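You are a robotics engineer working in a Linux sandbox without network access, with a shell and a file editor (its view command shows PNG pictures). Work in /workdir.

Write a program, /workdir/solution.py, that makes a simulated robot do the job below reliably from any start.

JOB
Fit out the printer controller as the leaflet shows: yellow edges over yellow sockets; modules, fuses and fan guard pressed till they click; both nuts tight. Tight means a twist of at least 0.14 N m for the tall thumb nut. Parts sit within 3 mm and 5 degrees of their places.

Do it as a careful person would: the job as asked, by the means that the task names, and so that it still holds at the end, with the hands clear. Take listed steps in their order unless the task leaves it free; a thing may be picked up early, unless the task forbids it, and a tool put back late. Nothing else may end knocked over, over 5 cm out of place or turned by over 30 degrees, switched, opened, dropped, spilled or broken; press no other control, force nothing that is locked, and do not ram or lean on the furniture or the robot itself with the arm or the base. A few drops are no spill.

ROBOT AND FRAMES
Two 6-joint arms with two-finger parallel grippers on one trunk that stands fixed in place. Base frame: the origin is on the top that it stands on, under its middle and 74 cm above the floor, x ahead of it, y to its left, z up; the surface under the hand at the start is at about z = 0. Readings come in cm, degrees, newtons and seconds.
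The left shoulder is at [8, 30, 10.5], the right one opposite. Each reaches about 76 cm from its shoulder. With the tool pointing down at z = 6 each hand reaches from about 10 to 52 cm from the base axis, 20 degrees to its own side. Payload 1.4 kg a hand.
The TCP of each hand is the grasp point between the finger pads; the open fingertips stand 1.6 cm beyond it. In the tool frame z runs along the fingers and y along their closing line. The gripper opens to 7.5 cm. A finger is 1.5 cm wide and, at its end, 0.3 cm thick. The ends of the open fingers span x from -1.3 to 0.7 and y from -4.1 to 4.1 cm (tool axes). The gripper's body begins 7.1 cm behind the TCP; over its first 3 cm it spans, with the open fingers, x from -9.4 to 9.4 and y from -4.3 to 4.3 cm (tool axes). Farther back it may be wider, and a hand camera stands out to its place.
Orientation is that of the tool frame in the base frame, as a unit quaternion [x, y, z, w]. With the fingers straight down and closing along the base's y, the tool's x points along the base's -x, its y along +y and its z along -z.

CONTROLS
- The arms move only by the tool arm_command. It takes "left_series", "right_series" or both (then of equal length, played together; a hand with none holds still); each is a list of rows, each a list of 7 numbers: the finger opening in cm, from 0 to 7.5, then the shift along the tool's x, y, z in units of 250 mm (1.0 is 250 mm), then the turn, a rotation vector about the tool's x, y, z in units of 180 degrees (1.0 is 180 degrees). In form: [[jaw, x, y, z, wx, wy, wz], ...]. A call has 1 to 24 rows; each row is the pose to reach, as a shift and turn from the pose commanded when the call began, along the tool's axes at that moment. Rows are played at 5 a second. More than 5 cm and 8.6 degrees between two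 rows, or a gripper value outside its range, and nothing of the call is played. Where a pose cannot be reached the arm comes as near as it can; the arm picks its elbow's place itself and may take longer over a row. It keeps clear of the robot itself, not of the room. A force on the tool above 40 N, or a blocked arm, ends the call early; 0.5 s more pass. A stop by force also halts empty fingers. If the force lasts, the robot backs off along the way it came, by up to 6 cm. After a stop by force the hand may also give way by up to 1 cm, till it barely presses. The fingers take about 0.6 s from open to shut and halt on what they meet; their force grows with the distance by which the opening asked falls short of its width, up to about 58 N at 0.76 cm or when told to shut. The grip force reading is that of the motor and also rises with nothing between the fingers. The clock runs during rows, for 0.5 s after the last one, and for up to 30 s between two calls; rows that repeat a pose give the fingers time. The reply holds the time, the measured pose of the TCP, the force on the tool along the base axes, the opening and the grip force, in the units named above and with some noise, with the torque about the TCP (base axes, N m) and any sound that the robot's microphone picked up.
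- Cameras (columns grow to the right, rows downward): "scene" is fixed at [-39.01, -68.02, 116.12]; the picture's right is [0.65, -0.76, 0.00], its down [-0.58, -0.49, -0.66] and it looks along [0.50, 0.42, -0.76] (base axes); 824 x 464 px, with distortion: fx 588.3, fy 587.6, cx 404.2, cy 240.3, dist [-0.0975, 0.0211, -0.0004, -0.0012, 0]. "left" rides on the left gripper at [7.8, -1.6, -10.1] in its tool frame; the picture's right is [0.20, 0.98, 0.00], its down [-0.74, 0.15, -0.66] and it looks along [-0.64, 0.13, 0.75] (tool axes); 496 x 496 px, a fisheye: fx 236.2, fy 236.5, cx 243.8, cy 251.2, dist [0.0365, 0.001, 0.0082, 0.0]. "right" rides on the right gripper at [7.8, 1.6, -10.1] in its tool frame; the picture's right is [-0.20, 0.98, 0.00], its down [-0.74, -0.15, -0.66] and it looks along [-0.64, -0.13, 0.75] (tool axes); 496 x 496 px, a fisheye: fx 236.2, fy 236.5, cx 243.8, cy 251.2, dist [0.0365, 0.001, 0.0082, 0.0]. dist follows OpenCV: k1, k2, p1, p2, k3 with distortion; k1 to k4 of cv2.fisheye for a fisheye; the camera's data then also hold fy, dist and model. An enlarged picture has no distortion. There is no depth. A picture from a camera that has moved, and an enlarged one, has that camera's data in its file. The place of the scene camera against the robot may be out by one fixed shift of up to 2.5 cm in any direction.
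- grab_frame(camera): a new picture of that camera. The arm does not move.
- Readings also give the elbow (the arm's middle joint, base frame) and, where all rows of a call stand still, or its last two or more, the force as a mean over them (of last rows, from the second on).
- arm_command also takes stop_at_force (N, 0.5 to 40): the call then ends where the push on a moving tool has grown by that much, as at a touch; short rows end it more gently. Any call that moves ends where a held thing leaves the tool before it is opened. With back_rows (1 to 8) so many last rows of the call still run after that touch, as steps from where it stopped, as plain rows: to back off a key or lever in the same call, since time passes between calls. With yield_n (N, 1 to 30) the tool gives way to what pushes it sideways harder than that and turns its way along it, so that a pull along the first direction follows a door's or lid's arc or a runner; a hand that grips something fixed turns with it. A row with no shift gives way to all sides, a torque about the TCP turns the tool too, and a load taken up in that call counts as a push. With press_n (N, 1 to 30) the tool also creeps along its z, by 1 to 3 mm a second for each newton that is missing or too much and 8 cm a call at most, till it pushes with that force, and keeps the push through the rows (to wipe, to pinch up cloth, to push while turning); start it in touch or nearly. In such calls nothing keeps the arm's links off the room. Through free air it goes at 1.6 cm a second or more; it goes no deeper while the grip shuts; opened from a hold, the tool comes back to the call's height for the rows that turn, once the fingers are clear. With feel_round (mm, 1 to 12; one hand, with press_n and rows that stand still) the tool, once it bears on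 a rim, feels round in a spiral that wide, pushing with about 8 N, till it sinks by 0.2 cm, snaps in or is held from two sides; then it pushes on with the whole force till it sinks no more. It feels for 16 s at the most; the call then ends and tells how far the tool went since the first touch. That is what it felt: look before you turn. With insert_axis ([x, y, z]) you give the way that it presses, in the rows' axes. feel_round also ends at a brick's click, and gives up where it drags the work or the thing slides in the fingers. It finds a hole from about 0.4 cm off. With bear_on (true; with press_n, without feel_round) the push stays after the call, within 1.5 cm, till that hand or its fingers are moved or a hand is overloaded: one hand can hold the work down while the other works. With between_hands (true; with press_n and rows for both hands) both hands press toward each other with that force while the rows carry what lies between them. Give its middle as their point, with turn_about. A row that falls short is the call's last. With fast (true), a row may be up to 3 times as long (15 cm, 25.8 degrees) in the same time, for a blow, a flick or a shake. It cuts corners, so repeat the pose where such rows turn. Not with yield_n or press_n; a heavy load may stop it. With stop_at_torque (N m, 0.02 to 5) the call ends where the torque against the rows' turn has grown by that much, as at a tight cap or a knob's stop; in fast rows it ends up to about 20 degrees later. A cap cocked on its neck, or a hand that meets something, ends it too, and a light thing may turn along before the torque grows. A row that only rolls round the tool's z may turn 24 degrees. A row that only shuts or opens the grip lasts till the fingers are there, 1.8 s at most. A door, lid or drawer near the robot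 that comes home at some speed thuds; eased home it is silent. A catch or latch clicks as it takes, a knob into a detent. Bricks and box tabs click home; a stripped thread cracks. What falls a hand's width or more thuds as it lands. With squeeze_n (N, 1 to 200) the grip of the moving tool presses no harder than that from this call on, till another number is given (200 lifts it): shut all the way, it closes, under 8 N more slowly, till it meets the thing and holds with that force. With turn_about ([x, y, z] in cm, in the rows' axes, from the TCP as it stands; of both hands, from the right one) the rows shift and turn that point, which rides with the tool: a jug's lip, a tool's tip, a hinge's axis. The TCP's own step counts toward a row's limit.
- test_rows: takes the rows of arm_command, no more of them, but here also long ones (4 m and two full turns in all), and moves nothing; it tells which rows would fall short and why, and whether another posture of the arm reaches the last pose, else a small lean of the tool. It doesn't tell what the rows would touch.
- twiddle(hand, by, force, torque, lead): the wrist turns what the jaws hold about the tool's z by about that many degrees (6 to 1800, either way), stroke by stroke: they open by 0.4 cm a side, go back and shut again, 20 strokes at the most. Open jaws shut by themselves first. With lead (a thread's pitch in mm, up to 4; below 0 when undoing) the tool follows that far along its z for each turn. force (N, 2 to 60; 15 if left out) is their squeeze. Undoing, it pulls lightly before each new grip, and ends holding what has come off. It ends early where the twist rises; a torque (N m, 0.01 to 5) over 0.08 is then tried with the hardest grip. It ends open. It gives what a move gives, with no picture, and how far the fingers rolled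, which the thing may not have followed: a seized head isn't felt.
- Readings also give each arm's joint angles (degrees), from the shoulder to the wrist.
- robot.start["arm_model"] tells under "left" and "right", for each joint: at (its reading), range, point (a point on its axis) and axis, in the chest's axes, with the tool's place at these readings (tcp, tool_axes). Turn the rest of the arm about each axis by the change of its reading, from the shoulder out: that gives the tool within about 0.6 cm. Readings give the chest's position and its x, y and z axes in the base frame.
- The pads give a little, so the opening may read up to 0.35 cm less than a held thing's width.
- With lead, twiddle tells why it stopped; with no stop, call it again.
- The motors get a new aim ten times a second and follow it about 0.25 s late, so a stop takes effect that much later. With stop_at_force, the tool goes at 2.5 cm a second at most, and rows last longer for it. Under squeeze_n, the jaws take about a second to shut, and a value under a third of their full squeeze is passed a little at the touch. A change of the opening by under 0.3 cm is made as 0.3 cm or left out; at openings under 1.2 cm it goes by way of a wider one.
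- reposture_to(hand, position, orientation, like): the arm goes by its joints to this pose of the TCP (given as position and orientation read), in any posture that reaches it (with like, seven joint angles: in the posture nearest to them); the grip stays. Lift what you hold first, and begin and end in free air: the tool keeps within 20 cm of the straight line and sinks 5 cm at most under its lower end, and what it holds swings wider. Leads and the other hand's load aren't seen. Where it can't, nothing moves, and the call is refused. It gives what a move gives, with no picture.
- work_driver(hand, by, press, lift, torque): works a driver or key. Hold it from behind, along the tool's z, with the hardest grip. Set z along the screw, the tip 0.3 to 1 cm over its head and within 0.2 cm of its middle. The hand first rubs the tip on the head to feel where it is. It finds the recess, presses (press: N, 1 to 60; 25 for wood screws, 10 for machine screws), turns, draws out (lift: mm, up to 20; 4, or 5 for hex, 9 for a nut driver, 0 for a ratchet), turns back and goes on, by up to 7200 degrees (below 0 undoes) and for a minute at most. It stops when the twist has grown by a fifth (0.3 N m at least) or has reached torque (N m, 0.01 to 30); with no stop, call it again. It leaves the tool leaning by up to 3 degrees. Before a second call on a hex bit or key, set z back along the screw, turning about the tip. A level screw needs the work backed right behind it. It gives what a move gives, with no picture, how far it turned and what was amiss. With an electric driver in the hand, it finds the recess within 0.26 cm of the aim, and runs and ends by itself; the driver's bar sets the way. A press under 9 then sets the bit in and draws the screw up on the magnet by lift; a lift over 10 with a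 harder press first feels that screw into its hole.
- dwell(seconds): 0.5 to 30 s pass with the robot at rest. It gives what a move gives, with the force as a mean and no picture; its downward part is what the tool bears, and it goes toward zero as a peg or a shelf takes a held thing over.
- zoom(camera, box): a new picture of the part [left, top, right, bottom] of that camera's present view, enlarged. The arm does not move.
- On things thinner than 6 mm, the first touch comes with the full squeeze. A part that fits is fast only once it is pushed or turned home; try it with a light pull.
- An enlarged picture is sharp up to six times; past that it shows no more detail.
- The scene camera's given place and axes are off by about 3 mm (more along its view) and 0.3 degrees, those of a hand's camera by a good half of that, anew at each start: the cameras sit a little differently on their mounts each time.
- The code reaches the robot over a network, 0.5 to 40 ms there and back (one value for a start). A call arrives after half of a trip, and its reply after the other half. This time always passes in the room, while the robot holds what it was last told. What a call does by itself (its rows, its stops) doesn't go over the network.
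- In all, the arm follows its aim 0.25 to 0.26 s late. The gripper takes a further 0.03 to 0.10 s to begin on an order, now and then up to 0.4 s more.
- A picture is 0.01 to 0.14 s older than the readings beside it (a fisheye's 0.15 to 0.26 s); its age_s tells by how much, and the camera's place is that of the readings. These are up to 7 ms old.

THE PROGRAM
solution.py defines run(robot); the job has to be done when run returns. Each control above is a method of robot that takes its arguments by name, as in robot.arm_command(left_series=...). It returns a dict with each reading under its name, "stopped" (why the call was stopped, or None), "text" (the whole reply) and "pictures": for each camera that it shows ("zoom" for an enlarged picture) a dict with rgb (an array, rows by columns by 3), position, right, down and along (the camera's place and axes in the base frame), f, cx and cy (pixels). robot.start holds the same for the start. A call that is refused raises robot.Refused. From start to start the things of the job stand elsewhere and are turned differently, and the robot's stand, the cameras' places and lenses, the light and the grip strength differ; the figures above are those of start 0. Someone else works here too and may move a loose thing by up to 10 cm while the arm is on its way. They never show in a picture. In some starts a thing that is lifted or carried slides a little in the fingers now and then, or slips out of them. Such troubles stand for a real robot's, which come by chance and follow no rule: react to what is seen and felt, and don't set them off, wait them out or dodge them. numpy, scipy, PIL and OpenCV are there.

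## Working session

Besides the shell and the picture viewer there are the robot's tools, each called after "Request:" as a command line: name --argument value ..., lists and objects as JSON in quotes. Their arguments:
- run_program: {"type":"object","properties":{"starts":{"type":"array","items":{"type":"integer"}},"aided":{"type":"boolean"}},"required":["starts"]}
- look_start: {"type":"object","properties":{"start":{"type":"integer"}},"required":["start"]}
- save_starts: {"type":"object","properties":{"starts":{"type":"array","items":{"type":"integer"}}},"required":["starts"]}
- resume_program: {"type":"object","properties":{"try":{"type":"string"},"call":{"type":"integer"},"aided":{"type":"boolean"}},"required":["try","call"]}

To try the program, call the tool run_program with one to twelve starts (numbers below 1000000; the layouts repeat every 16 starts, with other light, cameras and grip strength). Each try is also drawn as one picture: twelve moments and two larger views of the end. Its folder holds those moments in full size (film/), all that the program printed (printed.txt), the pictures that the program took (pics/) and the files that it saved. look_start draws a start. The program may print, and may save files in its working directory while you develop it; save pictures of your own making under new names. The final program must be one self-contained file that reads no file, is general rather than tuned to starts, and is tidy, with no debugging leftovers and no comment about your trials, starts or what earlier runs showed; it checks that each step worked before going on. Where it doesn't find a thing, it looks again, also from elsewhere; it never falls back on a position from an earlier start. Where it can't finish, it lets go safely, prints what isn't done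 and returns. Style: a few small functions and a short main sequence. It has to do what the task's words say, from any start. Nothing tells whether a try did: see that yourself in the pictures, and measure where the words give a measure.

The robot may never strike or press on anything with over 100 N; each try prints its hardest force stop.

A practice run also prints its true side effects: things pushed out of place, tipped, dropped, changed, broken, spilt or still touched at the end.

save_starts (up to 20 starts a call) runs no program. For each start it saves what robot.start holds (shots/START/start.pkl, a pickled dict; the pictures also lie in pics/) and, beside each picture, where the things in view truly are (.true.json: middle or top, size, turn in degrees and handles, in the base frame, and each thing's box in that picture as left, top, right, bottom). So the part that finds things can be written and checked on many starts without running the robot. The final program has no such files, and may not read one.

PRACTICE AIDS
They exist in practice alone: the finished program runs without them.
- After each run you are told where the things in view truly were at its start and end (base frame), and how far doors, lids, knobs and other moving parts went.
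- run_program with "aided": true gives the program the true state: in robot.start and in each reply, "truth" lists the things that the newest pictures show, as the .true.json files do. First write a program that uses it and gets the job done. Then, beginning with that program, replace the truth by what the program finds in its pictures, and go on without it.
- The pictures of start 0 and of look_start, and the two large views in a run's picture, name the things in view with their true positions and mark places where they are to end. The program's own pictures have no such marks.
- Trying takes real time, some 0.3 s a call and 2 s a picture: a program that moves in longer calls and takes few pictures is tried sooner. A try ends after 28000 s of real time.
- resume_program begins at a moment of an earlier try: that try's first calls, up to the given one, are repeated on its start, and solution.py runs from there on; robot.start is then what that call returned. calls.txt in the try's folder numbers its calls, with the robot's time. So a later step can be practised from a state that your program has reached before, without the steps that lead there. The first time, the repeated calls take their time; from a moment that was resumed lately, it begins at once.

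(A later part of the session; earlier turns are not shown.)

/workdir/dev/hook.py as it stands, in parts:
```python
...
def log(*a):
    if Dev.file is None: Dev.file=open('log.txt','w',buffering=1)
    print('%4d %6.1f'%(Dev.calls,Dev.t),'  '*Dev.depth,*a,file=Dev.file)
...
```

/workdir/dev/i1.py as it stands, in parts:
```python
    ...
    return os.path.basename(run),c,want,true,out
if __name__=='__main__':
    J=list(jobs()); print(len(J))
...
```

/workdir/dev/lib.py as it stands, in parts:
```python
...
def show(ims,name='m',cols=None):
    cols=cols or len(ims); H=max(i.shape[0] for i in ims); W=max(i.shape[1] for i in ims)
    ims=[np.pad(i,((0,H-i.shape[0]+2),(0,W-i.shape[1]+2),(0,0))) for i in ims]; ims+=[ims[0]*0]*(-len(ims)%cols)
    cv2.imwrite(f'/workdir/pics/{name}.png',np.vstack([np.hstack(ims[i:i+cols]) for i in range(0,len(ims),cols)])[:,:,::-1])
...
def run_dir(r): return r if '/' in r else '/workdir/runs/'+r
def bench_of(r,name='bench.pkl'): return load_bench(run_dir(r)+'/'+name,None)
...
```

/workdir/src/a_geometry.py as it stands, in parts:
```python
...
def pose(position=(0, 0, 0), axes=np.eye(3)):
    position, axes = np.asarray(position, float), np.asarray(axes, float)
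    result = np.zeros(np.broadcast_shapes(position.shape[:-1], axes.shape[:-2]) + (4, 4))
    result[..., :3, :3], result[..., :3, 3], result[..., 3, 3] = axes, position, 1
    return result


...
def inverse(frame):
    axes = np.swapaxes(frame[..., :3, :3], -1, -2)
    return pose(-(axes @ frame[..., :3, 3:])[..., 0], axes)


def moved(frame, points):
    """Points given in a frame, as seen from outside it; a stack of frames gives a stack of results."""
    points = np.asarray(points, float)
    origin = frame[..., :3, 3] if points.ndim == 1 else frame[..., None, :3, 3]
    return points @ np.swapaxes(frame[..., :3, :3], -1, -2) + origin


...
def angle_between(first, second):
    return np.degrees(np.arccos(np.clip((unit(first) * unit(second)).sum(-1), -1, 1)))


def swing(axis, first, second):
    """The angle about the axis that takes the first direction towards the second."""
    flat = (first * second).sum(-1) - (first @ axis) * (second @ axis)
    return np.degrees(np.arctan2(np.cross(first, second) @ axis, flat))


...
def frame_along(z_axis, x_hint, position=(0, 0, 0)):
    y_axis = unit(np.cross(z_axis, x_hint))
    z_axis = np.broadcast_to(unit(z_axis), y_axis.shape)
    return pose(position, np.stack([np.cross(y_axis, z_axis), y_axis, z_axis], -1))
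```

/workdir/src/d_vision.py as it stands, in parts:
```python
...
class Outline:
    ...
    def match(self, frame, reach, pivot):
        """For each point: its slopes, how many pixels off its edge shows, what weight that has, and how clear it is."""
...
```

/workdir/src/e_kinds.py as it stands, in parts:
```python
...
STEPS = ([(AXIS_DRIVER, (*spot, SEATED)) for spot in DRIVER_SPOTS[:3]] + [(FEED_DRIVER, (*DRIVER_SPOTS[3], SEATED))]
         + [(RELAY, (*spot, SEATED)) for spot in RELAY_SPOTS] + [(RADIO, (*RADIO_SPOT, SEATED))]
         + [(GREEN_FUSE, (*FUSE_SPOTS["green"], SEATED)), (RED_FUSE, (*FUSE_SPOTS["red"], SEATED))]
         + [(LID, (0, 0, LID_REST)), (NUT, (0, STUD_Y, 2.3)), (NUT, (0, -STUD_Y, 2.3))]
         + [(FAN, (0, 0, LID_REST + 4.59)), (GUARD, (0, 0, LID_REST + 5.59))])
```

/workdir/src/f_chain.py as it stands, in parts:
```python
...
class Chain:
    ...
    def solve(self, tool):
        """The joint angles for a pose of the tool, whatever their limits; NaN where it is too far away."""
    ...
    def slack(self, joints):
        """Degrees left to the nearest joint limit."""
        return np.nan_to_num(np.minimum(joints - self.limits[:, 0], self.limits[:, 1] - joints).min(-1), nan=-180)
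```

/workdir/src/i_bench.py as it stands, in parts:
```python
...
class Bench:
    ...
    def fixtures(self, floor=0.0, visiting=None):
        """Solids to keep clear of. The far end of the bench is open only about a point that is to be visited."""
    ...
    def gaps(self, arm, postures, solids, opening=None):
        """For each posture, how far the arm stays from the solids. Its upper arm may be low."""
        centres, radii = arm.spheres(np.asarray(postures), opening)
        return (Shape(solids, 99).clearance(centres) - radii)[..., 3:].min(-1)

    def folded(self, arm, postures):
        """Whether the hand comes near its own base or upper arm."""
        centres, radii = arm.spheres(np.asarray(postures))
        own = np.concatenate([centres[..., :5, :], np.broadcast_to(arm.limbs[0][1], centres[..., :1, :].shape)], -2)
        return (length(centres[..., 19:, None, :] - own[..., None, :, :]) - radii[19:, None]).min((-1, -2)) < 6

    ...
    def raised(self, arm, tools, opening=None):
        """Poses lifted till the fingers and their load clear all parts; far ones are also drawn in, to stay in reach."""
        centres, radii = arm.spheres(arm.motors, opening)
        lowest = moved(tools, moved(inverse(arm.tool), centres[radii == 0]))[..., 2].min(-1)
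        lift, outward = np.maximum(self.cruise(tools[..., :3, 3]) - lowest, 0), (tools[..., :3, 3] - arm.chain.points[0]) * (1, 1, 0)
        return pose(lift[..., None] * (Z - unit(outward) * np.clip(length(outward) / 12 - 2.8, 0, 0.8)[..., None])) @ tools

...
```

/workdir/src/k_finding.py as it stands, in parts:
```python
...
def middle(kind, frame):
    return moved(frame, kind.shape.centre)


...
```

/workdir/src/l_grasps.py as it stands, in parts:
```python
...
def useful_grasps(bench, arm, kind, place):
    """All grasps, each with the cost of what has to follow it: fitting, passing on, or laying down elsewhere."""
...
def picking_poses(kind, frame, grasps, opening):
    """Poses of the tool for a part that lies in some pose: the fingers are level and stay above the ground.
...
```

View /workdir/runs/025_start31/film.png

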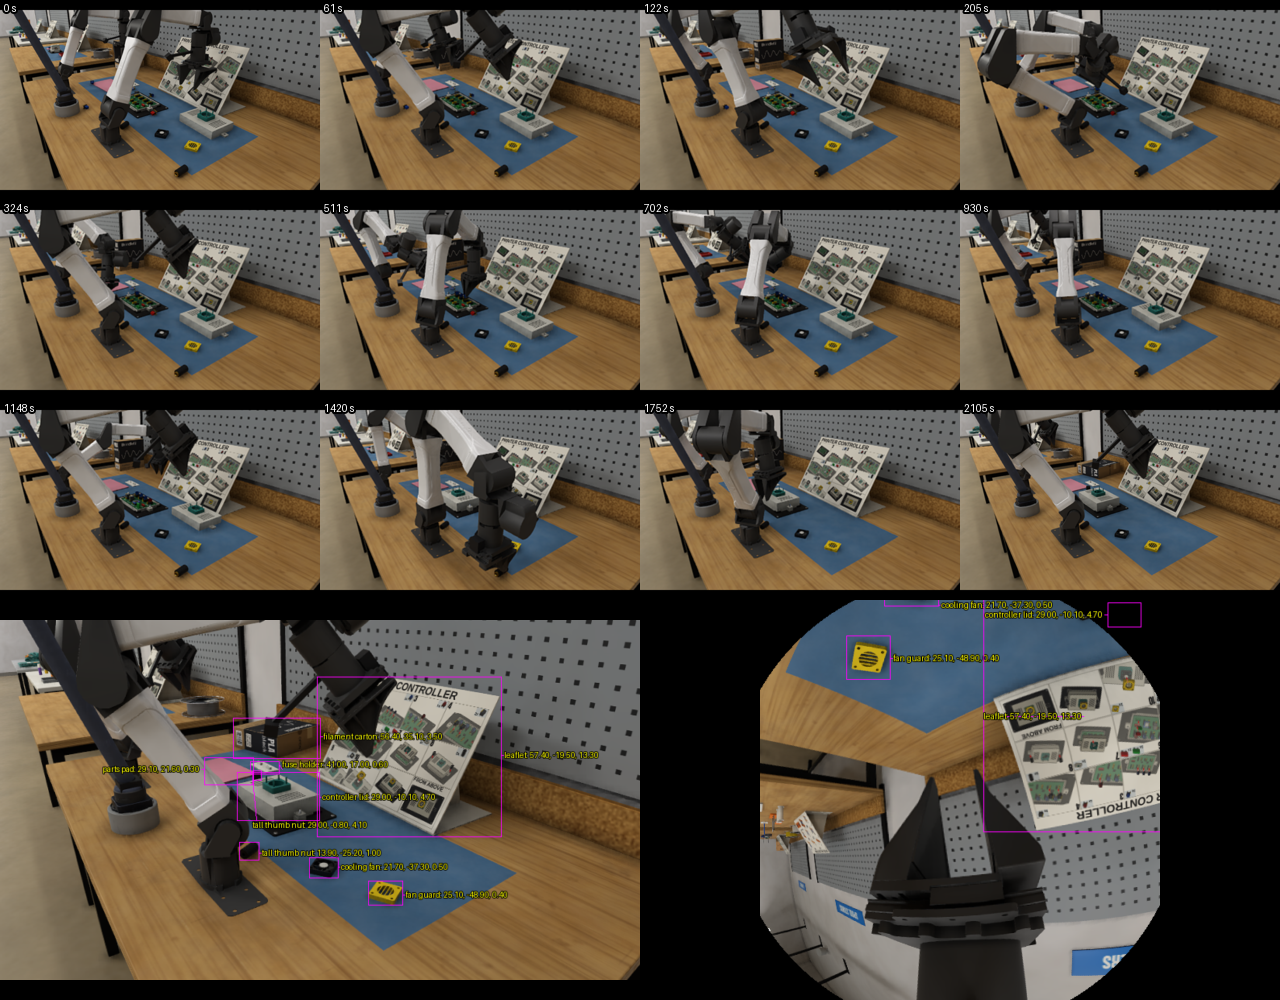

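```bash
cd /workdir; cat runs/025_start31/printed.txt | tail -5; dev/lg 025_start31 524 660 2 150
```

```text
Stopped, as a part lies out of reach. Not fitted: thumb nut, fan, fan guard
025_start31 t 2105 real 3929 calls 1075
524 miss [-.02 .01 -.07] [.3 -1. -.2] v2 held [.16 -.31 4.47 z(-.17 .03 -.98)]
524 DONE 6
524 STEP 7
524 inspect left green fuse [45.75 24.75 .6]
525 l 15 j3.59 g3.60 f0 p [43.6 20.02 11.8] F [3 -1 1]
527 = identify (green fuse, [45.59 23.55 .33 z(.39 .92 .09)])
528 l 14 j3.30 g3.30 f0 p [45.78 23.75 4.49] F [-3 1 0]
528 take_hold left green fuse [45.59 23.55 .33 z(.39 .92 .09)] 1.90
530 l 6 j3.30 g3.30 f0 p [45.83 24.24 3.1] F [0 0 1]
532 l 7 j3.30 g3.26 f0 p [45.48 24.21 1.31] F [-2 -1 6]
533 l 6 j3.30 g3.26 f0 p [45.51 24.26 1.34] F [-2 0 2]
534 l 2 j.00 g1.77 f51 p [45.79 24.21 1.36] F [2 -1 4]
535 l 2 j.00 g1.77 f52 p [45.79 24.21 1.36] F [1 -1 4]
536 l 7 j.00 g1.77 f52 p [45.81 24.35 4.22] F [0 0 -2]
537 hand_over left (-3.60, -5.60, 1.53)
538 l 16 j.00 g1.77 f52 p [31.23 14.3 9.88] F [2 -1 0]
539 l 15 j.00 g1.77 f52 p [27.25 5.14 10.79] F [2 -1 0]
541 r 24 j1.90 g1.90 f0 p [22.97 -.01 12.32] F [0 0 1]
541 take_hold right green fuse [27.78 4.95 8.77 z(-.56 -.73 .40)] .50
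543 r 7 j1.90 g1.90 f0 p [24.72 2.13 12.43] F [0 -1 0]
545 r 6 j1.90 g1.90 f0 p [24.93 2.1 12.56] F [-2 -1 0]
547 r 6 j1.90 g1.90 f0 p [24.99 2.09 12.06] F [0 -1 1]
549 r 7 j1.90 g1.90 f0 p [25.91 3.32 11.4] F [-3 0 1]
550 r 6 j1.90 g1.90 f0 p [25.72 3.34 11.63] F [2 1 -1]
551 r 2 j.00 g.41 f53 p [25.7 3.29 11.54] F [1 1 0]
552 r 2 j.00 g.41 f52 p [25.69 3.29 11.54] F [1 0 0]
553 l 2 j2.87 g2.89 f0 p [27.3 5.12 10.89] F [2 -1 0]
554 l 8 j2.87 g2.89 f0 p [27.55 7.58 15.12] F [0 -1 -1]
555 l 17 j2.87 g2.89 f0 p [27.36 39.62 21.6] F [-1 0 0]
556 r 13 j.00 g.41 f52 p [29.84 -11.1 11.84] F [-2 -1 0]
557 r 13 j.00 g.41 f52 p [25.31 -15.05 6.88] F [1 -1 1]
557 post_watcher
558 l 16 j2.87 g2.89 f0 p [15.22 3.09 16.48] F [0 -1 2]
560 miss [.3 .02 2.25] [.6 -1. -4.8] v2 held [-.25 -.10 2.93 z(.01 .02 -1.00)]
561 r 7 j.00 g.41 f52 p [25.16 -14.88 5.42] F [0 1 1]
562 r 6 j.00 g.41 f52 p [25.13 -14.94 5.53] F [-1 -1 -1]
563 r 6 j.00 g.41 f52 p [25.13 -15.05 5.47] F [0 0 0]
565 miss [-.06 .31 1.] [-.4 1.1 5.4] v2 held [-.18 .04 2.81 z(.01 -.01 -1.00)]
566 r 6 j.00 g.41 f52 p [25.23 -15.39 5.4] F [1 1 0]
567 r 6 j.00 g.41 f52 p [25.04 -15.41 5.33] F [-1 0 -1]
568 r 6 j.00 g.41 f52 p [25.1 -15.45 5.34] F [0 -1 0]
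570 miss [-.05 -.11 .84] [-.3 .1 -1.3] v2 held [-.13 .02 2.81 z(.00 -.00 -1.00)]
571 r 6 j.00 g.41 f52 p [25.26 -15.37 5.34] F [1 1 0]
572 r 6 j.00 g.41 f52 p [25.24 -15.31 5.43] F [0 -1 0]
573 r 6 j.00 g.41 f52 p [25.22 -15.27 5.43] F [1 1 0]
575 miss [.1 .07 .94] [1. .2 1.9] v2 held [-.19 .04 2.82 z(.02 -.00 -1.00)]
575 press_home
576 r 6 press_n 4 j.00 g.41 f52 p [25.11 -15.42 5.11] F [0 0 5]
578 miss [-.02 -.13 .64] [-.4 .7 -.7] v2 held [-.13 .03 2.81 z(.01 -.02 -1.00)]
579 r 6 press_n 15, feel_round 2 j.00 g.41 f53 p [25.18 -15.55 4.94] F [1 3 10] the right tool went since the first touch [.0, -.01, -.07]
580 r 6 press_n 16 j.00 g.41 f52 p [25.16 -15.54 4.47] F [-1 2 8] heard snap
581 r 8 press_n 1 j.00 g.41 f52 p [25.17 -15.54 4.51] F [0 3 6]
583 miss [-.01 .01 .02] [3.5 .5 -.3] v2 held [-.22 .03 2.83 z(.05 -.01 -1.00)]
583 = press_home True
584 r 2 j1.21 g1.22 f0 p [25.15 -15.44 4.54] F [0 0 1]
585 r 7 j1.21 g1.22 f0 p [25.22 -15.72 7.51] F [0 2 -1]
587 miss [0. .06 -.01] [3.2 -1.2 1.3] v2 held [-.48 -.01 5.80 z(.05 .03 -1.00)]
587 DONE 7
587 STEP 8
587 inspect left red fuse [60.25 14.25 .6]
588 r 23 j1.21 g1.22 f0 p [27.22 -40.02 22.81] F [1 -1 2]
589 l 22 j2.87 g2.89 f0 p [46.39 21.08 15.11] F [-2 0 -1]
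591 = identify (red fuse, [59.84 13.90 .04 z(.95 .29 .09)])
592 l 21 j3.30 g3.26 f0 p [58.46 13.23 4.28] F [0 0 1]
592 take_hold left red fuse [59.84 13.90 .04 z(.95 .29 .09)] 1.90
594 l 6 j3.30 g3.26 f0 p [59.1 13.55 3.14] F [-5 2 0]
596 l 8 j3.30 g3.26 f0 p [58.93 13.86 1.39] F [-2 -2 13]
597 l 4 press_n 1 j3.30 g3.26 f0 p [58.9 13.76 1.59] F [0 -1 3]
598 l 2 j.00 g.00 f40 p [59.06 13.84 1.73] F [-4 1 0]
599 l 2 j3.30 g3.30 f0 p [59.04 13.8 1.78] F [0 -1 0]
600 l 7 j3.30 g3.30 f0 p [57.14 13.08 5.27] F [-1 0 -1]
600 SETBACK the fingers didnt meet a part
600 take_stock
600 inspect left red fuse [60.73 14.18 .32]
601 l 23 j3.30 g3.30 f0 p [46.65 10.12 13.86] F [2 -2 0]
603 = identify (red fuse, [59.99 13.78 .09 z(.95 .29 .08)])
604 l 24 j3.30 g3.30 f0 p [58.67 13.51 4.51] F [1 -1 1]
604 take_hold left red fuse [59.99 13.78 .09 z(.95 .29 .08)] 1.90
606 l 6 j3.30 g3.30 f0 p [59.17 13.84 2.97] F [-5 1 0]
608 l 7 j3.30 g3.30 f1 p [59.88 13.85 1.54] F [-4 1 4]
609 l 6 j3.30 g3.30 f0 p [59.85 13.89 1.51] F [3 -1 8]
610 l 2 j.00 g1.77 f52 p [59.81 14.2 1.49] F [2 -1 8]
611 l 2 j.00 g1.77 f52 p [59.81 14.2 1.49] F [1 -2 8]
611 SETBACK the arm cant make a move
611 take_stock
612 l 2 j.00 g1.77 f52 p [59.81 14.2 1.49] F [0 -2 8]
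613 hand_over left (-1.00, -5.60, 1.53)
614 l 19 j.00 g1.77 f52 p [33.24 19.94 13.47] F [1 -1 1]
616 r 23 j1.90 g1.90 f0 p [35.96 12.49 14.53] F [-3 0 1]
616 take_hold right red fuse [34.15 19.20 11.82 z(.46 -.83 .32)] .50
618 r 7 j1.90 g1.90 f0 p [34.44 15.28 14.49] F [-2 -1 1]
620 r 6 j1.90 g1.90 f0 p [34.66 15.46 14.55] F [2 0 -1]
622 r 7 j1.90 g1.90 f0 p [34.08 17.14 14.08] F [-3 -2 0]
623 r 2 j.00 g.41 f52 p [34.16 17.18 14.16] F [0 -1 2]
624 r 2 j.00 g.41 f52 p [34.16 17.19 14.16] F [0 -1 1]
625 l 2 j2.87 g2.86 f0 p [33.27 19.86 13.46] F [0 -1 0]
626 l 7 j2.87 g2.86 f0 p [31.53 22.21 17.45] F [0 0 -1]
627 l 17 j2.87 g2.86 f0 p [27.36 39.56 21.63] F [1 0 -1]
628 r 21 j.00 g.41 f52 p [27.83 -15.55 6.92] F [0 -1 0]
628 post_watcher
629 l 17 j2.87 g2.86 f0 p [19.47 1.29 12.6] F [1 -1 1]
631 miss [-.13 -0. 2.13] [-.2 3.6 .2] v2 held [.30 .11 3.07 z(-.20 -.06 -.98)]
632 r 7 j.00 g.41 f52 p [27.82 -15.46 5.65] F [2 0 1]
633 r 6 j.00 g.41 f52 p [27.89 -15.58 5.62] F [1 1 0]
634 r 6 j.00 g.41 f52 p [27.7 -15.53 5.62] F [1 -1 0]
636 miss [-.01 -.03 .85] [.3 -.5 .9] v2 held [.28 .11 3.04 z(-.19 -.06 -.98)]
636 press_home
637 r 6 press_n 4 j.00 g.41 f52 p [27.64 -15.5 5.36] F [1 0 4]
639 miss [-.02 -0. .6] [.7 -1.6 1.6] v2 held [.27 .09 3.06 z(-.18 -.04 -.98)]
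640 r 6 press_n 15, feel_round 2 j.00 g.41 f52 p [27.73 -15.54 4.74] F [-1 0 4] the right tool went since the first touch [.01, .01, -.58] | heard sna
641 r 8 press_n 1 j.00 g.41 f52 p [27.74 -15.56 4.74] F [-1 0 3]
643 miss [0. -.04 -.04] [-.8 -1.2 -1.2] v2 held [.32 .07 3.07 z(-.21 -.04 -.98)]
643 = press_home True
644 r 2 j1.21 g1.19 f0 p [27.64 -15.6 4.68] F [0 2 1]
645 r 7 j1.21 g1.19 f0 p [27.75 -16.22 7.58] F [-1 0 -1]
647 miss [-.02 -.01 -.06] [-0. .6 .1] v2 held [.25 .27 5.94 z(-.19 -.08 -.98)]
647 DONE 8
647 STEP 9
647 inspect right lid [39. -41. .6]
648 l 17 j2.87 g2.86 f0 p [27.3 39.53 21.95] F [-1 0 -1]
649 r 12 j1.21 g1.19 f0 p [35.28 -32.17 17.07] F [-1 1 0]
651 = identify (lid, [40.14 -35.51 -.03 z(-.00 .00 1.00)])
652 r 10 j6.20 g6.26 f0 p [39.9 -35.46 8.1] F [-1 0 0]
652 take_hold right lid [40.14 -35.51 -.03 z(-.00 .00 1.00)] 4.80
654 r 6 j6.20 g6.26 f0 p [40.05 -35.24 6.92] F [0 0 1]
656 r 7 j6.20 g6.26 f0 p [40.04 -35.39 5.21] F [0 0 1]
657 r 2 j.00 g4.73 f52 p [40.02 -35.52 5.2] F [-1 0 1]
658 r 2 j.00 g4.73 f52 p [40.02 -35.5 5.2] F [-1 0 1]
659 r 7 j.00 g4.73 f52 p [39.95 -35.33 8.09] F [0 1 -2]
```

```bash
cd /workdir; grep -n "heard" runs/025_start31/log.txt | grep -v "snap" | cut -c1-200; dev/lg 025_start31 925 1075 2 110 | awk 'NR<200' | grep -v take_stock | head -120; cd dev; python - <<'EOF'
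from lib import *
ims=[cv2.imread('/workdir/runs/025_start31/film/'+f)[:,:,::-1] for f in ('00_0s.png','08_1148s.png','09_1420s.png','10_1752s.png','11_2105s.png')]
print(ims[0].shape)
show([cv2.resize(i[40:260,180:480],None,fx=1.2,fy=1.2) for i in ims],cols=3)
EOF
```

```text
925 l 16 press_n 3, stop_at_torque .21 j.00 g1.77 f52 p [28.77 -.74 7.22] F [1 -1 4] M-.09 stopped in row 3 (l
925 = tighten True
926 l 2 j2.57 g2.58 f0 p [28.81 -.77 7.19] F [1 -1 0]
927 l 7 j2.57 g2.58 f0 p [28.76 -.79 10.24] F [-1 1 -1]
927 post_watcher
928 r 14 j2.90 g2.92 f0 p [11.96 -9.76 20.63] F [0 1 1]
930 miss [0. .04 -.05] [-1. .6 -2.4] v2 held [-.14 .00 7.91 z(-.02 -.00 -1.00)]
930 DONE 10
930 STEP 11
930 inspect right nut [13.84 -25.21 .52]
931 l 16 j2.57 g2.58 f0 p [26.98 39.41 21.82] F [0 1 2]
932 r 16 j2.90 g2.92 f0 p [15.81 -22.82 12.] F [-2 0 -1]
934 = identify (nut, [15.51 -24.37 1.02 z(-.89 -.45 -.00)])
934 SETBACK a part lies out of reach
934 inspect right nut [13.81 -25.23 .62]
935 r 7 j2.90 g2.92 f0 p [16.34 -23.51 11.3] F [0 0 0]
937 = identify (nut, [15.63 -24.45 .99 z(-.89 -.45 -.00)])
937 SETBACK a part lies out of reach
937 inspect right nut [13.93 -25.31 .58]
938 r 8 j2.90 g2.92 f0 p [14.61 -23.67 11.88] F [0 1 1]
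940 = identify (None, None)
940 inspect left nut [1.25 8.5 .6]
941 r 13 j2.90 g2.92 f0 p [26.83 -40.03 22.34] F [0 0 -1]
942 l 17 j2.57 g2.58 f0 p [6.39 12.82 11.55] F [0 0 1]
944 = identify (None, None)
944 inspect right nut [21.75 -38.25 .6]
945 r 14 j2.90 g2.92 f0 p [22.4 -37.75 10.93] F [0 0 1]
947 = identify (fan, [21.72 -37.70 -.06 z(-.00 .01 1.00)])
947 inspect left nut [21. 67. .6]
948 l 24 j2.57 g2.58 f0 p [20.22 66.58 11.25] F [-1 -2 0]
950 = identify (None, None)
950 inspect left nut [41. 15.75 .6]
951 l 14 j2.57 g2.58 f0 p [45.43 36.29 21.21] F [0 -1 -1]
952 l 14 j2.57 g2.58 f0 p [41.03 16.06 12.22] F [0 2 0]
954 = identify (None, None)
954 chart_anew
954 sweep
955 r 14 j2.90 g2.92 f0 p [26.93 -39.93 22.59] F [0 1 1]
956 l 15 j2.57 g2.58 f0 p [40.9 36.31 18.67] F [2 -1 0]
958 l 12 j2.57 g2.58 f0 p [23.18 15.76 22.82] F [1 0 2]
960 l 17 j2.57 g2.58 f0 p [22.94 53.04 17.93] F [1 1 1]
962 l 19 j2.57 g2.58 f0 p [39.06 16.19 20.33] F [0 -1 -1]
964 l 15 j2.57 g2.58 f0 p [48.84 47.23 23.81] F [-4 1 -2]
966 l 19 j2.57 g2.58 f0 p [38.68 1.6 16.44] F [1 0 2]
968 l 13 j2.57 g2.58 f0 p [36.12 30.48 21.69] F [2 0 2]
969 l 13 j2.57 g2.58 f0 p [27.33 39.49 21.81] F [0 0 1]
970 r 24 j2.90 g2.92 f0 p [30.38 -50.56 21.82] F [-1 2 -3]
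972 r 14 j2.90 g2.92 f0 p [3.1 -57.1 27.53] F [0 0 0]
974 r 24 j2.90 g2.92 f0 p [22.19 -17.17 14.21] F [0 0 0]
975 inspect right nut [13.5 -25.75 .6]
976 r 18 j2.90 g2.92 f0 p [15.7 -23.15 11.85] F [0 1 0]
978 = identify (nut, [15.46 -24.40 1.05 z(-.89 -.45 .01)])
978 SETBACK a part lies out of reach
978 inspect right nut [13.77 -25.26 .67]
979 r 7 j2.90 g2.92 f0 p [15.89 -23.41 12.02] F [1 1 1]
981 = identify (nut, [15.53 -24.47 1.06 z(-.89 -.45 -.00)])
981 SETBACK a part lies out of reach
981 inspect right nut [13.84 -25.32 .66]
982 r 7 j2.90 g2.92 f0 p [14.52 -24.38 10.97] F [1 0 1]
984 = identify (nut, [15.79 -24.23 1.01 z(-.88 -.46 -.04)])
984 SETBACK a part lies out of reach
984 inspect right nut [14.11 -25.11 .54]
985 r 7 j2.90 g2.92 f0 p [15.08 -22.66 11.31] F [0 -1 -1]
987 = identify (nut, [15.47 -24.39 1.05 z(-.89 -.45 .02)])
987 SETBACK a part lies out of reach
987 inspect right nut [13.77 -25.24 .68]
988 r 8 j2.90 g2.92 f0 p [15.73 -24.5 12.16] F [1 -1 -1]
990 = identify (nut, [15.56 -24.34 .99 z(-.89 -.45 -.02)])
990 SETBACK a part lies out of reach
990 inspect right nut [13.87 -25.2 .55]
991 r 11 j2.90 g2.92 f0 p [13.49 -21.98 11.49] F [0 -1 0]
993 = identify (None, None)
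993 inspect right nut [15.5 -24.5 .6]
994 r 6 j2.90 g2.92 f0 p [14.59 -20.74 11.78] F [0 0 0]
996 = identify (nut, [15.70 -24.12 1.07 z(-.89 -.46 -.06)])
996 SETBACK a part lies out of reach
996 inspect right nut [14.01 -25. .56]
997 r 7 j2.90 g2.92 f0 p [14.36 -22.68 11.93] F [0 1 1]
999 = identify (None, None)
999 inspect right nut [15.5 -24.5 .6]
1000 r 7 j2.90 g2.92 f0 p [14.71 -23.09 12.34] F [2 1 1]
1002 = identify (None, None)
1002 inspect right nut [47.5 -9.25 .6]
1003 r 17 j2.90 g2.92 f0 p [44.43 -10.76 11.95] F [-1 -1 0]
1005 = identify (None, None)
1005 inspect right nut [29. -56.75 .6]
1006 r 17 j2.90 g2.92 f0 p [29.57 -57.42 11.25] F [-2 2 -1]
1008 = identify (None, None)
1008 inspect right nut [20.75 -38.25 .6]
1009 r 11 j2.90 g2.92 f0 p [19.08 -38.11 11.46] F [0 -1 2]
1011 = identify (fan, [21.60 -37.71 -.01 z(.00 .02 1.00)])
1011 inspect left nut [23.25 65.25 .6]
1012 l 12 j2.57 g2.58 f0 p [24.27 65.02 11.47] F [-1 -3 -2]
1014 = identify (None, None)
1014 inspect left nut [42.5 64.25 .6]
1015 l 17 j2.57 g2.58 f0 p [42.19 60.91 11.03] F [-3 -3 -2]
1017 = identify (None, None)
1017 inspect left nut [60.25 50.5 .6]
1018 l 16 j2.57 g2.58 f0 p [44.21 55.09 11.57] F [-2 -2 0]
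1019 l 15 j2.57 g2.58 f0 p [47.34 55.9 14.91] F [-2 -3 -1]
1021 = identify (nut, [59.13 52.16 .24 z(-.21 .04 .98)])
1022 l 21 j3.32 g3.26 f0 p [56.43 50.84 6.89] F [-4 -1 -1]
1022 take_hold left nut [59.13 52.16 .24 z(-.21 .04 .98)] 1.92
1023 SETBACK a part is out of sight
1024 l 2 j3.32 g3.26 f0 p [56.44 50.84 6.9] F [-4 -1 0]
1025 l 7 j3.32 g3.26 f0 p [54.73 49.89 10.03] F [3 2 0]
1025 SETBACK a part is out of sight
1025 inspect left nut [58.74 52.23 1.69]
1026 l 22 j3.32 g3.26 f0 p [47.38 53.82 12.41] F [1 0 1]
1028 = identify (None, None)
1028 inspect left nut [50.25 33.25 .6]
1029 l 10 j3.32 g3.26 f0 p [44.26 40.07 11.29] F [0 1 0]
1031 = identify (None, None)
1031 inspect left nut [45. 42. .6]
1032 l 13 j3.32 g3.26 f0 p [42.32 40.71 12.04] F [0 0 -2]
1034 = identify (None, None)
1034 inspect left nut [58.75 42.25 .6]
1035 l 13 j3.32 g3.26 f0 p [47.78 48.45 13.22] F [0 0 0]
1037 = identify (None, None)
1037 inspect left nut [50.75 43.75 .6]
(400, 640, 3)
```

View /workdir/pics/m.png

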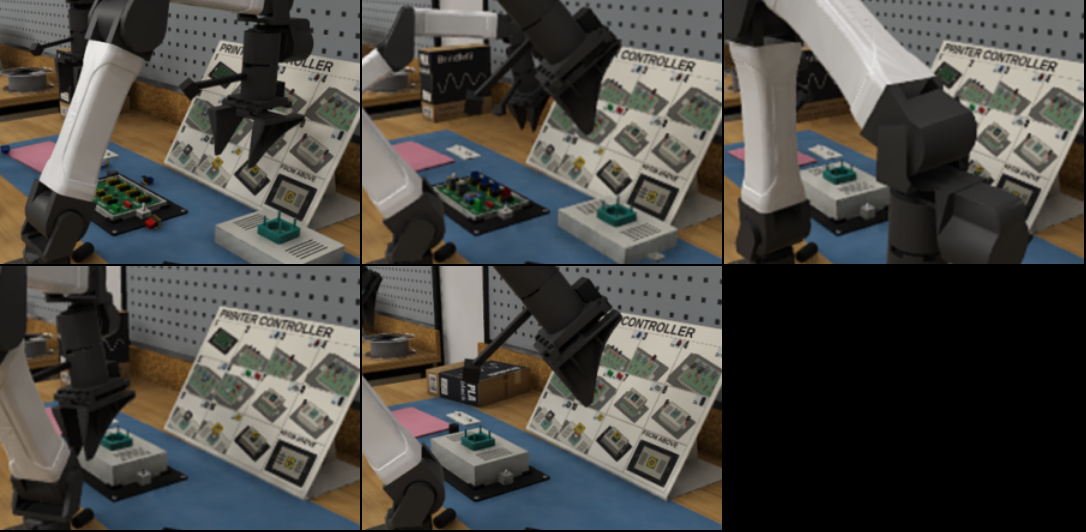

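```bash
cd /workdir; for r in 18 22 26; do ls runs/025_start$r/*.pkl | tr '\n' ' ' | sed 's/runs[^ ]*\///g'; echo; done; dev/lg 025_start18 305 315 1; dev/lg 025_start22 431 442 1; dev/lg 025_start26 684 691 1; cd dev; python - <<'EOF'
from lib import *
ims=[cv2.imread('/workdir/runs/025_start%d/film/'%s+sorted(os.listdir('/workdir/runs/025_start%d/film'%s))[-1])[:,:,::-1] for s in (18,22,26,24)]
show(ims,cols=2)
EOF
```

```text
bench0_50.pkl bench1_120.pkl bench2_190.pkl bench3_305.pkl cases.pkl moves.pkl 
bench0_57.pkl bench1_149.pkl bench2_221.pkl bench3_292.pkl bench4_342.pkl bench5_431.pkl cases.pkl moves.pkl 
bench0_50.pkl bench1_104.pkl bench2_166.pkl bench3_223.pkl bench4_282.pkl bench5_433.pkl bench6_516.pkl bench7_573.pkl bench8_684.pkl cases.pkl moves.pkl 
305 miss [0. .03 0.] [.9 -.4 -.3] v2
305 STEP 3
305 inspect left feed driver [57.75 19.5 .6]
309 = identify (feed driver, [57.49 18.65 .95
309 SETBACK a part lies out of reach
309 inspect left feed driver [58.53 19.1 .47]
312 = identify (feed driver, [57.40 18.66 .85
312 SETBACK a part lies out of reach
312 inspect left feed driver [58.44 19.11 .37]
315 = identify (feed driver, [57.44 18.60 .95
315 SETBACK a part lies out of reach
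315 inspect left feed driver [58.48 19.05 .47]
431 miss [-.01 .01 .08] [1.2 -1.1 .1] v2
431 STEP 5
431 inspect left relay [18.75 1.5 .6]
435 = identify (nut, [22.49 2.84 1.06
435 inspect left relay [58.25 55.75 .6]
439 = identify (relay, [60.06 57.42 .94
439 SETBACK a part lies out of reach
439 inspect left relay [59.48 56.38 .61]
442 = identify (relay, [60.04 57.44 .94
442 SETBACK a part lies out of reach
442 inspect left relay [59.47 56.4 .61]
684 miss [-.02 .04 -.05] [.7 .7 -.1] v2
684 STEP 8
684 inspect left red fuse [59.5 27. .6]
688 = identify (red fuse, [60.31 27.59 .09
688 SETBACK a part lies out of reach
688 inspect left red fuse [59.88 26.76 .35]
691 = identify (red fuse, [60.15 27.76 .22
691 SETBACK a part lies out of reach
691 inspect left red fuse [59.74 26.92 .41]
```

View /workdir/pics/m.png

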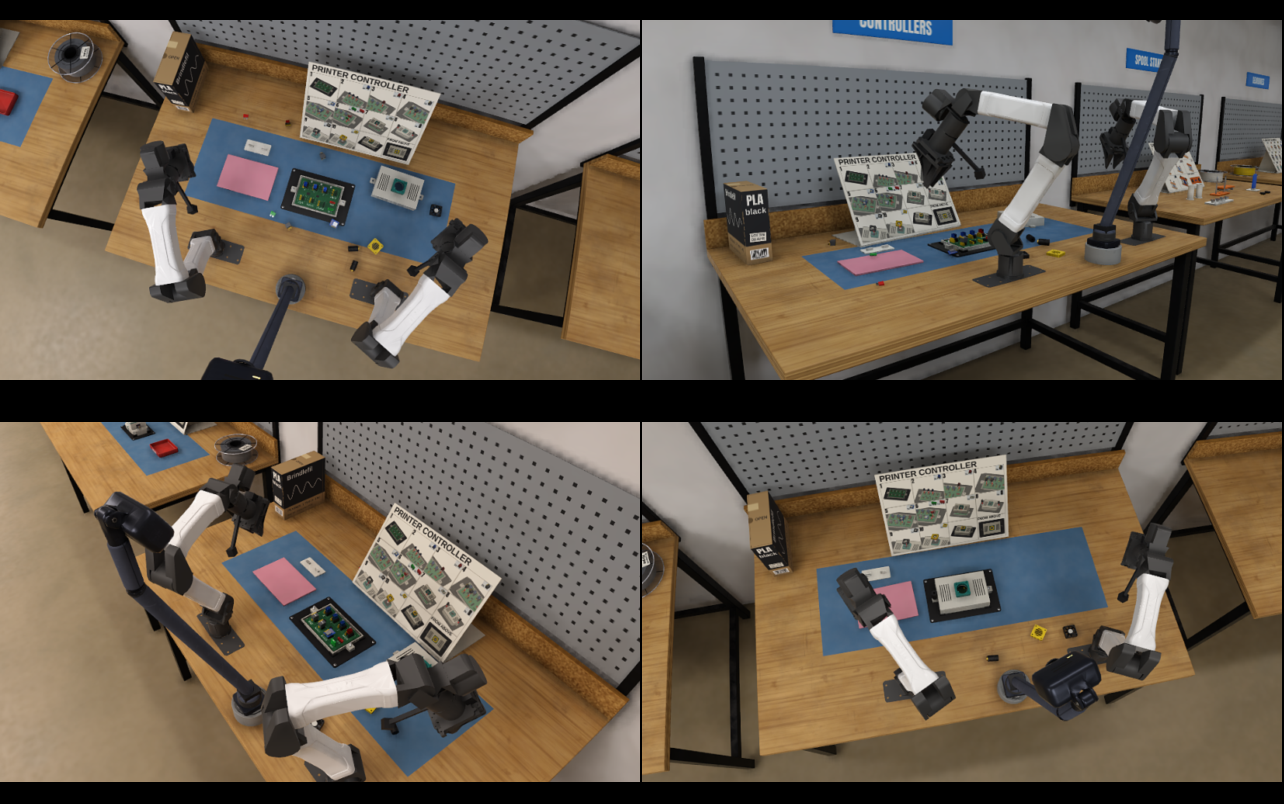

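```bash
cd /workdir; grep -h "= identify" runs/025_start18/log.txt | sed -n '/feed/p' | head -2; grep -h "= identify (relay" runs/025_start22/log.txt | tail -1;  grep -h "= identify (red" runs/025_start26/log.txt | tail -1; grep -h "= identify (thumb" runs/025_start31/log.txt | sed -n 4p; grep -h "= identify (thumb" runs/025_start24/log.txt | tail -1; sed -n 1,200p dev/hook.py | grep -n "def \|class " ; cat > dev/far.py <<'EOF'
from lib import *
import re
def logged(run,call):
    for l in open(run_dir(run)+'/log.txt'):
        if re.match(r'\s*%d .*= identify'%call,l):
            n=[float(x) for x in re.findall(r'-?\d*\.\d+',l.split('= identify')[1])]
            p,a,b=np.array(n[:3]),np.array(n[3:6]),np.array(n[6:9])
            z,x=(a,b) if l.index('z(')<l.index('x(') else (b,a)
            return frame_along(z,x,p)
CASES=[('025_start18','bench3_305.pkl',309,3),('025_start22','bench5_431.pkl',439,5),('025_start26','bench8_684.pkl',688,8),('025_start31','bench11_930.pkl',934,11)]
if __name__=='__main__':
  for run,bn,call,step in CASES:
    b=bench_of(run,bn); kind,place=STEPS[step]; F=logged(run,call); c=middle(kind,F)
    print(run,kind.name,c,'leaflet',b.leaflet[:2,3],swing(Z,X,b.leaflet[:3,0]),'in leaflet',moved(inverse(b.leaflet),c),'\n',F[:3,:3].T.round(2).tolist())
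    for arm in b.arms:
        g=useful_grasps(b,arm,kind,place); tools,sunk,skew=picking_poses(kind,F,g,3.0); steep=angle_between(tools[...,:3,2],-Z)
        sl=np.array([arm.slack(p) for p in (tools,tools@pose(-3*Z),b.raised(arm,tools@pose(-3*Z),3))]).T
        ok=(skew<46)&(sunk<.9)&(steep<70)&(sl[:,0]>0)
        print(' ',arm.side,len(g.costs),ok.sum())
        for k in np.flatnonzero(ok)[:14]:
            q=arm.solve(tools[k]); fx=b.fixtures(-3,c)
            print('    cost %.1f steep %.0f skew %.0f sunk %.2f'%(g.costs[k],steep[k],skew[k],sunk[k]),sl[k].round(),q.round(),'gaps',[round(float(b.gaps(arm,q,[s],3)),1) for s in fx[1:]],b.folded(arm,q))
EOF
cd dev; python far.py
```

```text
 309  564.9          = identify (feed driver, [57.49 18.65 0.95 z(0.91 0.39 -0.15) x(0.40 -0.92 -0.01)])
 312  570.3          = identify (feed driver, [57.40 18.66 0.85 z(0.91 0.39 -0.16) x(0.40 -0.92 -0.00)])
 466  884.4          = identify (relay, [60.06 57.34 0.93 z(-0.49 -0.87 -0.01) x(-0.87 0.49 -0.01)])
 715 1257.6          = identify (red fuse, [60.27 27.81 0.10 z(-0.46 -0.89 0.05) x(-0.01 0.06 1.00)])
 934 1736.3          = identify (thumb nut, [15.51 -24.37 1.02 z(-0.89 -0.45 -0.00) x(-0.32 0.64 0.70)])
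1357 2627.4          = identify (thumb nut, [10.85 5.95 0.82 z(-0.14 -0.99 0.08) x(0.63 -0.03 0.77)])
4:class Dev: calls=0; t=0.; depth=0; file=None; cases=[]; truth={}; bench=None; cpu=0.; offset=0; limit=10**9
5:def log(*a):
8:def fmt(v):
19:class Proxy:
20:    def __init__(s,robot): s.robot=robot; s.start=robot.start; s.Refused=robot.Refused; s.note(robot.start)
21:    def note(s,r):
26:    def __getattr__(s,name):
27:        def call(**k):
40:def words_of(r):
44:def shape_name(sh):
48:def trace(name,owner=None):
50:    def g(*a,**k):
58:def record(name):
60:    def g(view,shape,*a,**k):
74:def _view_init(s,picture,gain,*a,**k): _init(s,picture,gain,*a,**k); s.file=picture.get('file'); s.gain=gain
78:class Pk(pickle.Pickler):
79:    def persistent_id(s,o):
85:def save_bench(bench,name):
92:def load_bench(name,robot):
94:    class U(pickle.Unpickler):
95:        def persistent_load(s,k):
106:def dev_run(robot,body):
114:def patch_bench(b):
025_start18 feed driver [58.54 19.1   0.78] leaflet [54.71 -7.64] 2.497729189685941 in leaflet [ 4.99 26.55  0.78] 
 [[0.39, -0.92, -0.01], [-0.14, -0.05, -0.99], [0.91, 0.39, -0.15]]
  left 196 10
    cost 6.7 steep 15 skew 1 sunk 0.21 [20. 14. 15.] [13. 60. 35. 68. 99. 37.] gaps [23.3, 17.1, 4.0, 6.3, 6.3, -0.4] False
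    cost 7.7 steep 27 skew 1 sunk 0.28 [44. 40. 36.] [ 15.  45.  65.  44. 106.  37.] gaps [22.3, 16.8, 6.1, 8.1, 5.6, -0.7] False
    cost 8.0 steep 69 skew 1 sunk 0.11 [44. 42. 40.] [ 25.  32. 115. -32. 134.  23.] gaps [20.4, 14.5, 10.5, 11.6, 4.1, 0.2] False
    cost 9.6 steep 57 skew 1 sunk 0.06 [51. 50. 49.] [ 22.  31. 105.  -7. 127.  31.] gaps [20.8, 14.9, 10.4, 11.1, 4.9, 0.4] False
    cost 12.0 steep 45 skew 1 sunk 0.00 [59. 58. 58.] [ 19.  34.  91.  14. 119.  35.] gaps [21.3, 15.7, 9.3, 9.1, 5.0, -0.4] False
    cost 33.9 steep 24 skew 9 sunk 0.34 [26. 20. 19.] [  9.  55.  46.  62.  70. -53.] gaps [23.9, 18.3, 4.9, 1.2, 8.5, -0.4] False
    cost 33.9 steep 66 skew 9 sunk 0.34 [29. 27. 26.] [ -3.  40.  92.   7.  31. -46.] gaps [25.3, 20.9, 8.3, -2.4, 13.6, 4.0] False
    cost 35.1 steep 54 skew 9 sunk 0.38 [40. 39. 38.] [  0.  41.  82.  25.  42. -51.] gaps [24.8, 19.8, 7.5, -1.2, 13.5, 3.9] False
    cost 35.1 steep 36 skew 9 sunk 0.38 [1. 3. 4.] [ -2.  44.  80.  38.  57. 117.] gaps [25.5, 20.8, 7.8, -3.1, 13.5, 3.8] False
    cost 35.1 steep 36 skew 9 sunk 0.38 [41. 36. 32.] [  6.  47.  64.  47.  59. -54.] gaps [24.2, 19.2, 6.1, -0.2, 10.7, 1.1] False
  right 196 1
    cost 8.2 steep 69 skew 1 sunk 0.11 [40. 54. 61.] [ 49.  67.  52.  -7. 115.   9.] gaps [14.7, 10.6, 10.5, 12.3, 4.0, 0.2] False
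025_start22 relay [59.48 56.38  0.91] leaflet [53.54 28.81] 6.242545226719351 in leaflet [ 8.9  26.77  0.91] 
 [[-0.87, 0.49, 0.0], [0.01, 0.02, -1.0], [-0.49, -0.87, -0.02]]
  left 196 8
    cost 2.9 steep 67 skew 0 sunk 0.04 [48. 46. 45.] [-15.  43.  94. -16. 130.  20.] gaps [26.9, 23.9, 8.7, 14.4, -2.9, -5.3] False
    cost 4.9 steep 67 skew 0 sunk 0.04 [48. 46. 45.] [-15.  43.  94. -16. 130.  20.] gaps [26.9, 23.8, 8.8, 14.7, -3.1, -5.2] False
    cost 32.1 steep 37 skew 0 sunk 0.31 [26. 31. 37.] [-22.  62.  38.  49. 111.  31.] gaps [29.8, 26.1, 5.1, 10.4, -0.8, -2.5] False
    cost 33.9 steep 66 skew 1 sunk 0.27 [29. 28. 27.] [-39.  57.  63.  21.  31. -48.] gaps [31.4, 29.1, 9.0, 2.0, 9.8, 3.7] False
    cost 34.5 steep 55 skew 0 sunk 0.00 [55. 53. 53.] [-17.  45.  80.   9. 123.  26.] gaps [27.4, 24.3, 7.6, 14.4, -2.9, -4.7] False
    cost 35.1 steep 54 skew 1 sunk 0.31 [33. 35. 38.] [-36.  62.  45.  44.  42. -54.] gaps [31.7, 29.0, 8.9, 3.2, 7.5, 2.4] False
    cost 35.1 steep 36 skew 1 sunk 0.32 [3. 5. 6.] [-39.  66.  41.  58.  56. 115.] gaps [32.3, 29.7, 7.6, 1.8, 8.9, 3.6] False
    cost 36.5 steep 55 skew 0 sunk 0.00 [54. 53. 52.] [-17.  44.  81.   8. 124.  27.] gaps [27.3, 24.3, 7.7, 14.7, -3.1, -4.9] False
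  right 196 0
025_start26 red fuse [59.87 26.76  0.15] leaflet [51.18  2.01] 0.6906326054931518 in leaflet [ 8.99 24.65  0.15] 
 [[0.01, -0.07, -1.0], [0.88, -0.47, 0.05], [-0.47, -0.88, 0.06]]
  left 196 16
    cost 4.7 steep 51 skew 3 sunk 0.44 [19. 24. 27.] [ 23.  54.  71.  44. 139. -99.] gaps [20.9, 15.2, 8.7, 14.4, -6.0, -6.5] False
    cost 5.9 steep 51 skew 3 sunk 0.44 [20. 24. 27.] [ 23.  54.  71.  44. 139. -98.] gaps [20.9, 15.2, 8.7, 14.5, -6.2, -6.5] False
    cost 14.2 steep 27 skew 3 sunk 0.08 [49. 45. 40.] [  1.  45.  68.  39.  77. -25.] gaps [24.9, 20.2, 4.2, 7.3, 8.8, -2.7] False
    cost 30.2 steep 9 skew 3 sunk 0.00 [10. 10. 10.] [  10.   58.   45.   71.   97. -108.] gaps [23.8, 17.7, 5.4, 5.7, 3.7, -5.6] False
    cost 30.9 steep 21 skew 3 sunk 0.05 [13. 14. 15.] [  14.   54.   57.   60.  109. -105.] gaps [22.8, 16.8, 7.0, 8.5, 0.7, -5.8] False
    cost 30.9 steep 21 skew 3 sunk 0.05 [  15. -192.   10.] [  5.  63.  31.  73. 108.  65.] gaps [25.1, 19.1, 3.1, 7.7, 0.8, -3.2] False
    cost 32.0 steep 63 skew 3 sunk 0.13 [28. 27. 27.] [ 20.  49.  72.  38. 150.  72.] gaps [21.6, 15.7, 7.7, 14.4, -3.3, -6.6] False
    cost 32.1 steep 33 skew 3 sunk 0.14 [28. 22. 20.] [  9.  55.  50.  60. 120.  68.] gaps [23.9, 18.1, 4.3, 9.8, -0.7, -4.6] False
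    cost 32.1 steep 33 skew 3 sunk 0.14 [15. 17. 19.] [  18.   52.   65.   52.  121. -103.] gaps [22.0, 15.9, 7.8, 11.3, -1.8, -6.3] False
    cost 33.2 steep 63 skew 3 sunk 0.12 [28. 27. 27.] [ 20.  49.  72.  39. 150.  72.] gaps [21.5, 15.6, 7.7, 14.5, -3.4, -6.5] False
    cost 33.2 steep 15 skew 3 sunk 0.00 [22. 16. 17.] [  3.  62.  34.  66.  83. -25.] gaps [25.5, 19.8, 2.2, 8.3, 7.7, -3.9] False
    cost 33.9 steep 69 skew 3 sunk 0.41 [48. 49. 42.] [ -6.  31. 120. -40.  58. -14.] gaps [24.8, 21.5, 8.6, 3.9, 12.6, 1.1] False
    cost 34.5 steep 51 skew 3 sunk 0.06 [40. 34. 29.] [ 16.  49.  66.  47. 138.  71.] gaps [22.2, 16.5, 6.6, 14.1, -2.9, -6.5] False
    cost 35.1 steep 39 skew 3 sunk 0.16 [69. 68. 60.] [ -1.  35.  88.  17.  71. -24.] gaps [24.6, 20.0, 6.4, 5.9, 10.0, -1.6] False
  right 196 0
025_start31 thumb nut [ 13.81 -25.23   1.02] leaflet [ 47.63 -19.16] -4.1241001503082915 in leaflet [-33.29  -8.49   1.02] 
 [[-0.32, 0.64, 0.7], [-0.32, 0.62, -0.71], [-0.89, -0.45, -0.0]]
  left 168 5
    cost 6.1 steep 32 skew 44 sunk 0.04 [   8. -192.    5.] [67. 72. 26. 80. 56. 94.] gaps [6.6, 5.2, 38.9, 20.4, -0.4, 1.7, 19.7] False
    cost 7.1 steep 46 skew 46 sunk 0.10 [   9. -192.    8.] [64. 78. 22. 79. 42. 91.] gaps [7.2, 6.2, 35.9, 17.4, -2.8, 1.2, 16.1] False
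    cost 7.2 steep 45 skew 44 sunk 0.10 [14.  4. 10.] [64. 72. 34. 74. 42. 91.] gaps [7.7, 6.0, 36.4, 17.9, -2.6, 0.7, 16.6] False
    cost 11.8 steep 63 skew 46 sunk 0.00 [  16. -192.    6.] [ 67.  70.  32.  72.  25. -83.] gaps [6.9, 5.3, 38.2, 19.7, -1.9, 1.3, 15.7] False
    cost 11.8 steep 63 skew 44 sunk 0.00 [  16. -192.    6.] [ 67.  70.  32.  72.  25. -82.] gaps [6.9, 5.2, 38.3, 19.8, -2.0, 1.3, 15.8] False
  right 168 12
    cost 30.0 steep 0 skew 44 sunk 0.00 [26. 21. 12.] [ 33. -29. 149.  59.  90.   7.] gaps [17.4, 12.7, 44.9, 26.4, 2.0, 4.7, 24.8] True
    cost 30.0 steep 0 skew 46 sunk 0.00 [26. 21. 12.] [ 29. -29. 149.  59.  90.   3.] gaps [18.2, 13.5, 44.4, 25.9, 1.9, 4.3, 24.4] True
    cost 30.2 steep 17 skew 46 sunk 0.00 [26. 18.  8.] [ 28.  -7. 141.  62.  89.   3.] gaps [18.3, 12.5, 40.0, 21.5, 0.5, 3.0, 21.6] True
    cost 30.2 steep 17 skew 44 sunk 0.00 [26. 19.  8.] [ 31.  -8. 141.  62.  88.   5.] gaps [17.5, 12.0, 40.5, 22.0, 0.1, 2.7, 22.0] True
    cost 30.2 steep 17 skew 44 sunk 0.00 [19. 20. 13.] [ 36. -53. 156.  59.  92.  10.] gaps [17.6, 13.2, 48.4, 29.9, 4.6, 6.4, 27.8] True
    cost 30.2 steep 17 skew 46 sunk 0.00 [19. 20. 13.] [ 30. -54. 156.  60.  91.   4.] gaps [18.4, 13.9, 48.1, 29.6, 4.2, 7.0, 27.5] True
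    cost 30.9 steep 32 skew 44 sunk 0.04 [11. 11.  8.] [ 48. -77. 161.  66. 101.  20.] gaps [17.5, 14.5, 51.0, 32.5, 7.2, 9.0, 28.7] True
    cost 30.9 steep 32 skew 44 sunk 0.04 [21. 14.  3.] [ 30.  10. 134.  67.  88.   4.] gaps [18.3, 12.1, 35.5, 17.0, -0.4, 0.1, 18.4] True
    cost 30.9 steep 32 skew 46 sunk 0.03 [21. 14.  2.] [ 28.  11. 133.  67.  89.   2.] gaps [19.0, 12.4, 34.9, 16.4, -0.7, 0.8, 17.9] True
    cost 30.9 steep 32 skew 46 sunk 0.03 [ 8.  8. 10.] [ 36. -80. 161.  66.  95.   9.] gaps [18.3, 15.3, 50.8, 32.3, 7.0, 8.8, 28.4] True
    cost 32.1 steep 45 skew 44 sunk 0.10 [15.  8. -3.] [ 30.  25. 127.  73.  87.   3.] gaps [18.9, 12.3, 32.0, 13.5, -2.9, -1.1, 15.0] True
    cost 32.1 steep 46 skew 46 sunk 0.10 [15.  8. -3.] [ 28.  25. 127.  73.  89.   2.] gaps [19.5, 12.6, 31.4, 12.9, -3.1, -0.5, 14.5] True
```

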